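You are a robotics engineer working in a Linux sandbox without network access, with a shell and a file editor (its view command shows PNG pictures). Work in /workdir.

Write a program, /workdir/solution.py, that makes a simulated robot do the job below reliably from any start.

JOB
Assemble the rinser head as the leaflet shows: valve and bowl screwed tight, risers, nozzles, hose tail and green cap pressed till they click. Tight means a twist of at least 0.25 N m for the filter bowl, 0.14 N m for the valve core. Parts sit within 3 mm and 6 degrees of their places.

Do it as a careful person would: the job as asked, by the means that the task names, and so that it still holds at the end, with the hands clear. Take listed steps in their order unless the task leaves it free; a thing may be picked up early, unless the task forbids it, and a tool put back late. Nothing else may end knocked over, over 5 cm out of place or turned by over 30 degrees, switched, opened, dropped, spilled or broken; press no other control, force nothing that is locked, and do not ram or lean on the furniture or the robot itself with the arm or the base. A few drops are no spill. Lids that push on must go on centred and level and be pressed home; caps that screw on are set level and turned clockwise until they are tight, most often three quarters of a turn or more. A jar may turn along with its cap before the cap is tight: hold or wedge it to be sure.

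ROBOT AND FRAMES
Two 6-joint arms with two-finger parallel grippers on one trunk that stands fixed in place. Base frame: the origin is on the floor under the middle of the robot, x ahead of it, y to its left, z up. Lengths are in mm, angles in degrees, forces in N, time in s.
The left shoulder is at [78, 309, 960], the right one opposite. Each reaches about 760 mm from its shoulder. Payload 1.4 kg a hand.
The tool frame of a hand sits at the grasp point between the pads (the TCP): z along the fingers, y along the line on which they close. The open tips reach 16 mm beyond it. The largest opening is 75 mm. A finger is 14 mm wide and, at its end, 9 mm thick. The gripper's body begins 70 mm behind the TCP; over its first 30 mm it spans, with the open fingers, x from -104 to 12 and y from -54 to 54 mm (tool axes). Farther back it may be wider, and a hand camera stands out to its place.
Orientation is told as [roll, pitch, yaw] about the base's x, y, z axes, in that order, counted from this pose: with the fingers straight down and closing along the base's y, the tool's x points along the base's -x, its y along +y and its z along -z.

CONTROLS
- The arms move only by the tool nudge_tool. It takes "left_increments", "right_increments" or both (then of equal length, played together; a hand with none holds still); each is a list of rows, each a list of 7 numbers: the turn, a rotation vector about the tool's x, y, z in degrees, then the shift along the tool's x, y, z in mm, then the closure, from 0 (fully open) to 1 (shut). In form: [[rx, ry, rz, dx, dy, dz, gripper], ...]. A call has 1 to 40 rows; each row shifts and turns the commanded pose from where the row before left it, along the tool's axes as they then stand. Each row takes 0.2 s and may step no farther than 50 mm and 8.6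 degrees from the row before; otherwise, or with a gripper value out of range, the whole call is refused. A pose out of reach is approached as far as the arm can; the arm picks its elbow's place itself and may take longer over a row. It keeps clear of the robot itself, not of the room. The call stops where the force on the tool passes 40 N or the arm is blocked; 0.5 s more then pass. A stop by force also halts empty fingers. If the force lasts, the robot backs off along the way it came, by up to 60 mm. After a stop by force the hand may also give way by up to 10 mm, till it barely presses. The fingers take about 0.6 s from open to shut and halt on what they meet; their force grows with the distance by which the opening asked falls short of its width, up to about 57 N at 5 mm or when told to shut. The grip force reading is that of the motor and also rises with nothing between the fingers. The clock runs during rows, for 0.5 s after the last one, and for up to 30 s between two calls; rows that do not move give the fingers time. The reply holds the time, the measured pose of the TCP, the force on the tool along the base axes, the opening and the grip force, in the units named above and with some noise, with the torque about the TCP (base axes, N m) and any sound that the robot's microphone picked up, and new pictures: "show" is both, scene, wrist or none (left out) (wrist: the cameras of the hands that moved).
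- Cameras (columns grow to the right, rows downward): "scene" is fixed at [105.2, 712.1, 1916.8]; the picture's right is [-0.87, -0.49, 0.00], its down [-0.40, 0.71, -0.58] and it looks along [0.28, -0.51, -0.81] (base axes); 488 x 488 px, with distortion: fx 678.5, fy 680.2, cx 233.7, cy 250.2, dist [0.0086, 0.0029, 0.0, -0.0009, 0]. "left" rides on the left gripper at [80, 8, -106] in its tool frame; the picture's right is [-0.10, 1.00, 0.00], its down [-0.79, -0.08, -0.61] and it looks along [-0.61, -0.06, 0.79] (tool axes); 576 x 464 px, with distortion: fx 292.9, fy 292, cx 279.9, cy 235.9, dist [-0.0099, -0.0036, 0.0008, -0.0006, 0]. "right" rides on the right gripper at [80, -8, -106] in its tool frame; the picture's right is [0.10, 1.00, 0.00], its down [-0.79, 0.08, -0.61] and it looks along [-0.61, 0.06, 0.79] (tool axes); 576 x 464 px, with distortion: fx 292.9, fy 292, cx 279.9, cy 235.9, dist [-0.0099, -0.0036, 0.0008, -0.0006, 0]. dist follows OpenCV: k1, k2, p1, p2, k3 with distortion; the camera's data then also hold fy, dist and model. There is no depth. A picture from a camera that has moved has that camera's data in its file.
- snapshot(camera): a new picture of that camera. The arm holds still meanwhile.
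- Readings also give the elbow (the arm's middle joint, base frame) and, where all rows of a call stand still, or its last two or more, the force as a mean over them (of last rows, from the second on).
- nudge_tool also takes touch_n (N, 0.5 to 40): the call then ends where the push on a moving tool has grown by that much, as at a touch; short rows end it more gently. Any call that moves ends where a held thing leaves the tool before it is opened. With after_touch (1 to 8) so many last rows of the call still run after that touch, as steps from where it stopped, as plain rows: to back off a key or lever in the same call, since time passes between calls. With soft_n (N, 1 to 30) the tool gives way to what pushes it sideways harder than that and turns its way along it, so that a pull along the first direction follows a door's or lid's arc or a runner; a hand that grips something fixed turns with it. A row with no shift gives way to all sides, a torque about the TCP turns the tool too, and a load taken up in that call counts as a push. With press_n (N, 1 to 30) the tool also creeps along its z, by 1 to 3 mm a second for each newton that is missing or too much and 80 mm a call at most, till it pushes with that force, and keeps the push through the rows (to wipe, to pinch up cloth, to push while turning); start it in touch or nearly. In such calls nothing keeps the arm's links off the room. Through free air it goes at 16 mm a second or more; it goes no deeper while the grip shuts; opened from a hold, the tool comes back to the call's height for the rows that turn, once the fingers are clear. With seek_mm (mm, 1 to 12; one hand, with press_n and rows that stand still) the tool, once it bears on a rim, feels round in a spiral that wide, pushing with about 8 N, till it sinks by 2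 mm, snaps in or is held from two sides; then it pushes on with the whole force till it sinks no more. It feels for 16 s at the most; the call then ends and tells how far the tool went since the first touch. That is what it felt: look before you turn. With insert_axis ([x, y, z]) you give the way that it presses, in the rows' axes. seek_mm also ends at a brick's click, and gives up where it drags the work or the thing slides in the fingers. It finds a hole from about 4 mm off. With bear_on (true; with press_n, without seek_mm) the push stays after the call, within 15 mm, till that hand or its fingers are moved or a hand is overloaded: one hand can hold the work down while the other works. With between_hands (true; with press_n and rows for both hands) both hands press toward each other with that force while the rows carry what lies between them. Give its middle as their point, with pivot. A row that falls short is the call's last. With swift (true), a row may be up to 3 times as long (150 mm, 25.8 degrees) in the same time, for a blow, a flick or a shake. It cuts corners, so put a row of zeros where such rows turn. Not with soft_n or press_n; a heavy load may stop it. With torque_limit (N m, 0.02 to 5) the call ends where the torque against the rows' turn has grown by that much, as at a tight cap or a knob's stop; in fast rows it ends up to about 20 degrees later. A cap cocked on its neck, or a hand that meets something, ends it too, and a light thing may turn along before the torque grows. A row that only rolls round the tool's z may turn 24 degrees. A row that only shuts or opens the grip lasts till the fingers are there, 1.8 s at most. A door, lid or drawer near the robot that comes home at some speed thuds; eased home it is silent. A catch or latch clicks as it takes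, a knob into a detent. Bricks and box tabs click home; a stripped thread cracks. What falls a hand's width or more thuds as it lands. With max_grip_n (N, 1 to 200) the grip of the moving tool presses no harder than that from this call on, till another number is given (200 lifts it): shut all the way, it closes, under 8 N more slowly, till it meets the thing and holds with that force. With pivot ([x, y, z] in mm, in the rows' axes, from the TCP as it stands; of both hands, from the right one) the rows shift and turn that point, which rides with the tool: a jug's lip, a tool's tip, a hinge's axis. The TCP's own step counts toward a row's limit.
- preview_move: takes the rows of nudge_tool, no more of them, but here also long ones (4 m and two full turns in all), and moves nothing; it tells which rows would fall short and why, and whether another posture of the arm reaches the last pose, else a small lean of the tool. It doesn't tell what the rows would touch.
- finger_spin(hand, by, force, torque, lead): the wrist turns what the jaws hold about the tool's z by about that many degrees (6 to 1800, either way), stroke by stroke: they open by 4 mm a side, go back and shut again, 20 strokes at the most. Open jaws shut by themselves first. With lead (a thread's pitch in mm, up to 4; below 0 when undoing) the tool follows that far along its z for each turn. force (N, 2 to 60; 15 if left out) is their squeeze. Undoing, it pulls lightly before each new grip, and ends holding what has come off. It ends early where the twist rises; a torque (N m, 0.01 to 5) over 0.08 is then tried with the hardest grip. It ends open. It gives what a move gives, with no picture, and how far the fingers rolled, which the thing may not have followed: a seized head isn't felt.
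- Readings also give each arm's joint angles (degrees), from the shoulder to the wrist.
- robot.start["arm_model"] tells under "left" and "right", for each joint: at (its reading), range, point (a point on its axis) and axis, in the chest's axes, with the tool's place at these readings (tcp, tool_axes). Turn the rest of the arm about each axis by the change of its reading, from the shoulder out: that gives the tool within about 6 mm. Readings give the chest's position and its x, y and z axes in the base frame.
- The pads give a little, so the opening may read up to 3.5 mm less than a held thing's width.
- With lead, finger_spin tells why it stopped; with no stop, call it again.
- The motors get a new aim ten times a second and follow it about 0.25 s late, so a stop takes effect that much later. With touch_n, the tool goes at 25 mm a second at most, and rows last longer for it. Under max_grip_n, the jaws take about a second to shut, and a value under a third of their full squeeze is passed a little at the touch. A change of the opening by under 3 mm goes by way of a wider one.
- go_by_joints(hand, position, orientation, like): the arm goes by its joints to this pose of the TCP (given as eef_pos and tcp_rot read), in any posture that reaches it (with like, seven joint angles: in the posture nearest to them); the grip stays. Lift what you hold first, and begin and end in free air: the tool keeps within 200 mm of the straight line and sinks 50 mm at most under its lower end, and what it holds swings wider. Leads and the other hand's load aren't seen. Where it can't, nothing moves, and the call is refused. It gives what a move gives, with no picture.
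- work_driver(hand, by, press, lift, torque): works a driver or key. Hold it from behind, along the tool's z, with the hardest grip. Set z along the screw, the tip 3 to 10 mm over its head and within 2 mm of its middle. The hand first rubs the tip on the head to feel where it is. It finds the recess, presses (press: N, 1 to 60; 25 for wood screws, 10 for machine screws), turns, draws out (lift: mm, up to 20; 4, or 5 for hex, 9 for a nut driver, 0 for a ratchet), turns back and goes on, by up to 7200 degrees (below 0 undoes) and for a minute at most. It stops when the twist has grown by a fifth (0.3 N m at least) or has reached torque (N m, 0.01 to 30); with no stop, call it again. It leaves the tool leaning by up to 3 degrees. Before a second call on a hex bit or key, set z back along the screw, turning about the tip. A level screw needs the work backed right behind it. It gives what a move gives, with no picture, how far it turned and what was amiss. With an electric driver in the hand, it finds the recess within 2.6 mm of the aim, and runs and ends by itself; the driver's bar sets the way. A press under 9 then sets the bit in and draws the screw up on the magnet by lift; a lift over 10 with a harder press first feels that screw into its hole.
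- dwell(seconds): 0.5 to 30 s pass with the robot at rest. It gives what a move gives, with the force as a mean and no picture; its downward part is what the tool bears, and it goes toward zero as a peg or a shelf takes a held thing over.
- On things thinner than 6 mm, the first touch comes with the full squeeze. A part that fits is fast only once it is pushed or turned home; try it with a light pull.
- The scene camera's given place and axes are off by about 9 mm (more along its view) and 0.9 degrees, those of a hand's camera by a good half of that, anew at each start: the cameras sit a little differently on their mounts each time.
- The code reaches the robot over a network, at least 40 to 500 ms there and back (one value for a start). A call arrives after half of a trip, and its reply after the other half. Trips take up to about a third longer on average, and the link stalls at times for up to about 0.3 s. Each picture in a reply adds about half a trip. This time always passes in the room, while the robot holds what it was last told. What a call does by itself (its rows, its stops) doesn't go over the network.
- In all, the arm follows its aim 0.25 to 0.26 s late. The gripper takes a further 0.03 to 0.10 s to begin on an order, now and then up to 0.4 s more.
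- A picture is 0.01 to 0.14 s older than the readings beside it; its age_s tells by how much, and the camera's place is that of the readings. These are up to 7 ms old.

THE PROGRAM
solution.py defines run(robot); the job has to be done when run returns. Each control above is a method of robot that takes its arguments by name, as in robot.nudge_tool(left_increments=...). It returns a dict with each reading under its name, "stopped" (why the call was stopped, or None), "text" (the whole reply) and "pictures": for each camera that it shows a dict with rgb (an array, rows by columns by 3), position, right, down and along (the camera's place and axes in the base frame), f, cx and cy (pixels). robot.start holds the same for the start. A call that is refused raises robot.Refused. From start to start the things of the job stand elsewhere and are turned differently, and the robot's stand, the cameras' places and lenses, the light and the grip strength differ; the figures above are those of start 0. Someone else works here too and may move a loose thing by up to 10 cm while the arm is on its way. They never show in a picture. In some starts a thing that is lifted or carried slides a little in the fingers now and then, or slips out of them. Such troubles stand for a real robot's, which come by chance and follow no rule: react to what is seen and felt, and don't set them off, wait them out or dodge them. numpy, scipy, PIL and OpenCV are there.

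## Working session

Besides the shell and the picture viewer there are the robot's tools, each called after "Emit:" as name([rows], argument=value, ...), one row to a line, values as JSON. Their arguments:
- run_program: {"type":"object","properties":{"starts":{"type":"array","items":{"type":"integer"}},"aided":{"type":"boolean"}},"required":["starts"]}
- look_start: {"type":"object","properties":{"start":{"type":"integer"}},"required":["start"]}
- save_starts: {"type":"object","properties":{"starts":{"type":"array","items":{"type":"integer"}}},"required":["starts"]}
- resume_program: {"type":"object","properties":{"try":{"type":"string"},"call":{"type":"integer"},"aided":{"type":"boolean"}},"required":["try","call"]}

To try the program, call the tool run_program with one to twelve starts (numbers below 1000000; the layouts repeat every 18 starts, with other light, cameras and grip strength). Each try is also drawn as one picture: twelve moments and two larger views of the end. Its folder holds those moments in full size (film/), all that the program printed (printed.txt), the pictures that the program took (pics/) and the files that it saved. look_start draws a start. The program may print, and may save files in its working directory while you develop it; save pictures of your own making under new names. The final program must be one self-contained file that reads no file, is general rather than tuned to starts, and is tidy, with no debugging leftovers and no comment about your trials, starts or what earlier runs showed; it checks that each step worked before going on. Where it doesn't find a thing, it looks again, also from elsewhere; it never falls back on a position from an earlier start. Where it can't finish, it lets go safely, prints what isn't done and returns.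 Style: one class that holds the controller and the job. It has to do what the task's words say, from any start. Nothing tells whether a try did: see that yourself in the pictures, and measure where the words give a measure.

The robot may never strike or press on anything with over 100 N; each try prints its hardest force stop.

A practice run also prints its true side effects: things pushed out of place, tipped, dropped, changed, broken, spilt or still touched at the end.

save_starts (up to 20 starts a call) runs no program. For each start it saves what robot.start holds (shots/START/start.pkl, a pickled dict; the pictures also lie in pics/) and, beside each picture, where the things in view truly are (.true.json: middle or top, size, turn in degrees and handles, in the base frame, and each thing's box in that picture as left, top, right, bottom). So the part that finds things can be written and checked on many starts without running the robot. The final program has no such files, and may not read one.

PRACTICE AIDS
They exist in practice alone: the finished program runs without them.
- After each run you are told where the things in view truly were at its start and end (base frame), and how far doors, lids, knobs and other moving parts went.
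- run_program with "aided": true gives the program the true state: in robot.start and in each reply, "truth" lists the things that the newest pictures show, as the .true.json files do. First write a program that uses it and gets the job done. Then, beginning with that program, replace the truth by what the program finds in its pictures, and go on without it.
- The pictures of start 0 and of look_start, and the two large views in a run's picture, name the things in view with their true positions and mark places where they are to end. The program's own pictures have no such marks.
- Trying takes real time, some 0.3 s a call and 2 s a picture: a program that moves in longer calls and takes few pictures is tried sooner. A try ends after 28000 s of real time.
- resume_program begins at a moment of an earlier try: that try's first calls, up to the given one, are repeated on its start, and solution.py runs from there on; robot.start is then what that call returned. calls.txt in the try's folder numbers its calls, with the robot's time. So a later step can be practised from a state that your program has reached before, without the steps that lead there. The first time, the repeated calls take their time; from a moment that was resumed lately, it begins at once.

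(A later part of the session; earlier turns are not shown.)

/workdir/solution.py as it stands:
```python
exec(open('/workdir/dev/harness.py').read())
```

```bash
cd /workdir; cp /tmp/solution_final_035.py solution.py; md5sum solution.py; for d in runs/037_start*; do echo "== $d"; grep -v "^\[" $d/log.txt | cut -c1-330; grep -c crack $d/log.txt; done
```

```text
92952d19d5fae546fcc61f70f63497c1  solution.py
== runs/037_start49
772 s: the bowl is tight at 0.53 N m, after 1092 degrees
FREE bowl median 0.051 max 0.111
PROBE bowl after the new grip it has turned on by 0.0
PROBE bowl twist:turned-on 0.06:0 0.31:0 0.38:0 0.57:0 0.57:1 0.67:1 0.66:2 0.70:3 0.75:3 0.76:4
1170 s: the core is tight at 0.44 N m, after 1280 degrees
FREE core median 0.045 max 0.085
PROBE core after the new grip it has turned on by 0.0
PROBE core twist:turned-on 0.19:0 0.30:0 0.35:0 0.38:0 0.35:0 0.33:0 0.28:0 0.26:0 0.27:0 0.28:0 0.16:0 0.24:0 0.27:0 0.30:0 0.32:0 0.32:0 0.36:0 0.40:0 0.39:0 0.45:0 0.50:0 0.49:0 0.46:0 0.42:0 0.37:0 0.36:0 0.37:0 0.33:0 0.29:0
cpu 93 rss 271
0
== runs/037_start57
583 s: the bowl is tight at 0.67 N m, after 1096 degrees
FREE bowl median 0.054 max 0.102
PROBE bowl after the new grip it has turned on by 0.0
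PROBE bowl twist:turned-on 0.19:0 0.39:0 0.44:0 0.64:0 0.69:1 0.84:2 0.79:2 0.90:3
619 s: the core does not show where it was
754 s: the core slipped out of the fingers
1089 s: the core is tight at 0.48 N m, after 1292 degrees
FREE core median 0.032 max 0.085
PROBE core after the new grip it has turned on by 0.0
PROBE core twist:turned-on 0.20:0 0.16:0 0.16:0 0.22:0 0.25:0 0.32:0 0.37:0 0.41:0 0.34:0 0.39:0 0.45:0 0.48:0 0.50:0 0.58:0 0.49:0 0.48:0 0.42:0 0.45:0 0.37:0 0.39:0 0.31:0 0.35:0 0.31:0 0.29:0 0.30:0 0.18:0 0.26:0 0.29:0 0.31:0
cpu 133 rss 294
0
== runs/037_start58
511 s: the bowl is tight at 0.61 N m, after 1096 degrees
FREE bowl median 0.051 max 0.130
PROBE bowl after the new grip it has turned on by 0.0
PROBE bowl twist:turned-on 0.35:0 0.42:0 0.67:0 0.64:1 0.64:1 0.73:2 0.76:2 0.86:3
815 s: the core is tight at 0.44 N m, after 1280 degrees
FREE core median 0.032 max 0.071
PROBE core after the new grip it has turned on by 0.0
PROBE core twist:turned-on 0.24:0 0.32:0 0.46:0 0.48:0 0.57:0 0.54:0 0.60:0 0.63:0 0.54:0 0.57:0 0.52:0 0.51:0 0.43:0 0.41:0 0.41:0 0.34:0 0.35:0 0.27:0 0.22:0 0.29:0 0.30:0 0.30:0 0.38:0 0.41:0 0.45:0 0.48:0 0.52:0 0.55:0 0.57:0
cpu 83 rss 285
0
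== runs/037_start62
549 s: the bowl is tight at 0.61 N m, after 1108 degrees
FREE bowl median 0.057 max 0.112
PROBE bowl after the new grip it has turned on by 0.0
PROBE bowl twist:turned-on 0.22:0 0.40:0 0.65:1 0.66:1 0.65:2 0.68:2 0.78:3 0.82:4
1024 s: the core is tight at 0.51 N m, after 1284 degrees
FREE core median 0.040 max 0.085
PROBE core after the new grip it has turned on by 0.0
PROBE core twist:turned-on 0.09:1 0.17:0 0.19:1 0.25:1 0.24:1 0.37:1 0.40:1 0.43:1 0.47:1 0.46:1 0.57:1 0.47:1 0.49:1 0.45:1 0.42:1 0.39:1 0.35:1 0.35:1 0.30:1 0.26:1 0.25:1 0.24:1 0.18:1 0.23:1 0.28:1 0.34:1 0.35:1 0.37:1 0.40:1
cpu 81 rss 274
0
== runs/037_start66
546 s: the bowl is tight at 0.64 N m, after 1096 degrees
FREE bowl median 0.073 max 0.121
PROBE bowl after the new grip it has turned on by 0.0
PROBE bowl twist:turned-on 0.21:0 0.37:0 0.50:0 0.60:0 0.66:1 0.74:1 0.75:2 0.81:3 0.82:3 0.70:3 0.67:4
953 s: the core is tight at 0.49 N m, after 1264 degrees
FREE core median 0.057 max 0.107
PROBE core after the new grip it has turned on by 0.0
PROBE core twist:turned-on 0.30:0 0.44:0 0.48:0 0.49:0 0.48:0 0.48:0 0.42:0 0.42:0 0.40:0 0.37:0 0.30:0 0.29:0 0.24:0 0.26:0 0.25:0 0.22:0 0.19:0 0.24:0 0.20:0 0.33:0 0.34:0 0.35:0 0.37:0 0.47:0 0.46:0 0.50:0 0.51:0 0.49:0 0.44:0
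cpu 79 rss 271
0
== runs/037_start71
621 s: the bowl is tight at 0.59 N m, after 1096 degrees
FREE bowl median 0.044 max 0.090
PROBE bowl after the new grip it has turned on by 0.0
PROBE bowl twist:turned-on 0.26:0 0.42:1 0.55:1 0.68:0 0.63:0 0.68:0 0.77:1 0.76:2 0.80:3 0.93:4
978 s: the core is tight at 0.45 N m, after 1264 degrees
FREE core median 0.030 max 0.072
PROBE core after the new grip it has turned on by -1.0
PROBE core twist:turned-on 0.02:-1 0.27:-1 0.38:-1 0.39:-1 0.36:-1 0.33:-1 0.31:-1 0.24:-1 0.29:-1 0.29:-1 0.33:-1 0.35:-1 0.41:-1 0.47:-1 0.48:-1 0.50:-1 0.52:-1 0.58:-1 0.62:-1 0.59:-1 0.60:-1 0.52:-1 0.50:-1 0.48:-1 0.42:-1 0.46:-1 0.39:-1 0.35:-1 0.33:-1
cpu 83 rss 289
0
```

```bash
cd /workdir; for d in runs/034_start* runs/035_start*; do cmp -s solution.py $d/solution.py || echo "differs: $d"; done; python3 -m py_compile solution.py && echo compiles; echo "classes:"; grep -n "^class " solution.py; echo "file access / aids / leftovers:"; grep -n -E "open\(|pickle|truth|imwrite|imread|np\.load|TODO|debug|trial" solution.py; echo "setbacks:"; for p in "slipped out" "met something" "sits awry" "does not show" "missed the" "manifold is not" "all 8 clicks hold" "Not done"; do echo "$p: $(cat runs/03[45]_start*/printed.txt | grep -c "$p") times in $(grep -l "$p" runs/03[45]_start*/printed.txt | wc -l) tries"; done; for k in bowl core; do cat runs/03[45]_start*/printed.txt | grep -o "$k is tight at [0-9.]*" | awk '{print $NF}' | sort -n | sed -n '1p;$p' | tr '\n' ' '; echo $k; done
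```

```text
compiles
classes:
581:class Setback(Exception):
585:class Missing(Setback):
983:class RinserAssembly:
file access / aids / leftovers:
setbacks:
slipped out: 9 times in 6 tries
met something: 10 times in 5 tries
sits awry: 10 times in 9 tries
does not show: 4 times in 4 tries
missed the: 1 times in 1 tries
manifold is not: 1 times in 1 tries
all 8 clicks hold: 24 times in 24 tries
Not done: 0 times in 0 tries
0.53 0.83 bowl
0.38 0.54 core
```

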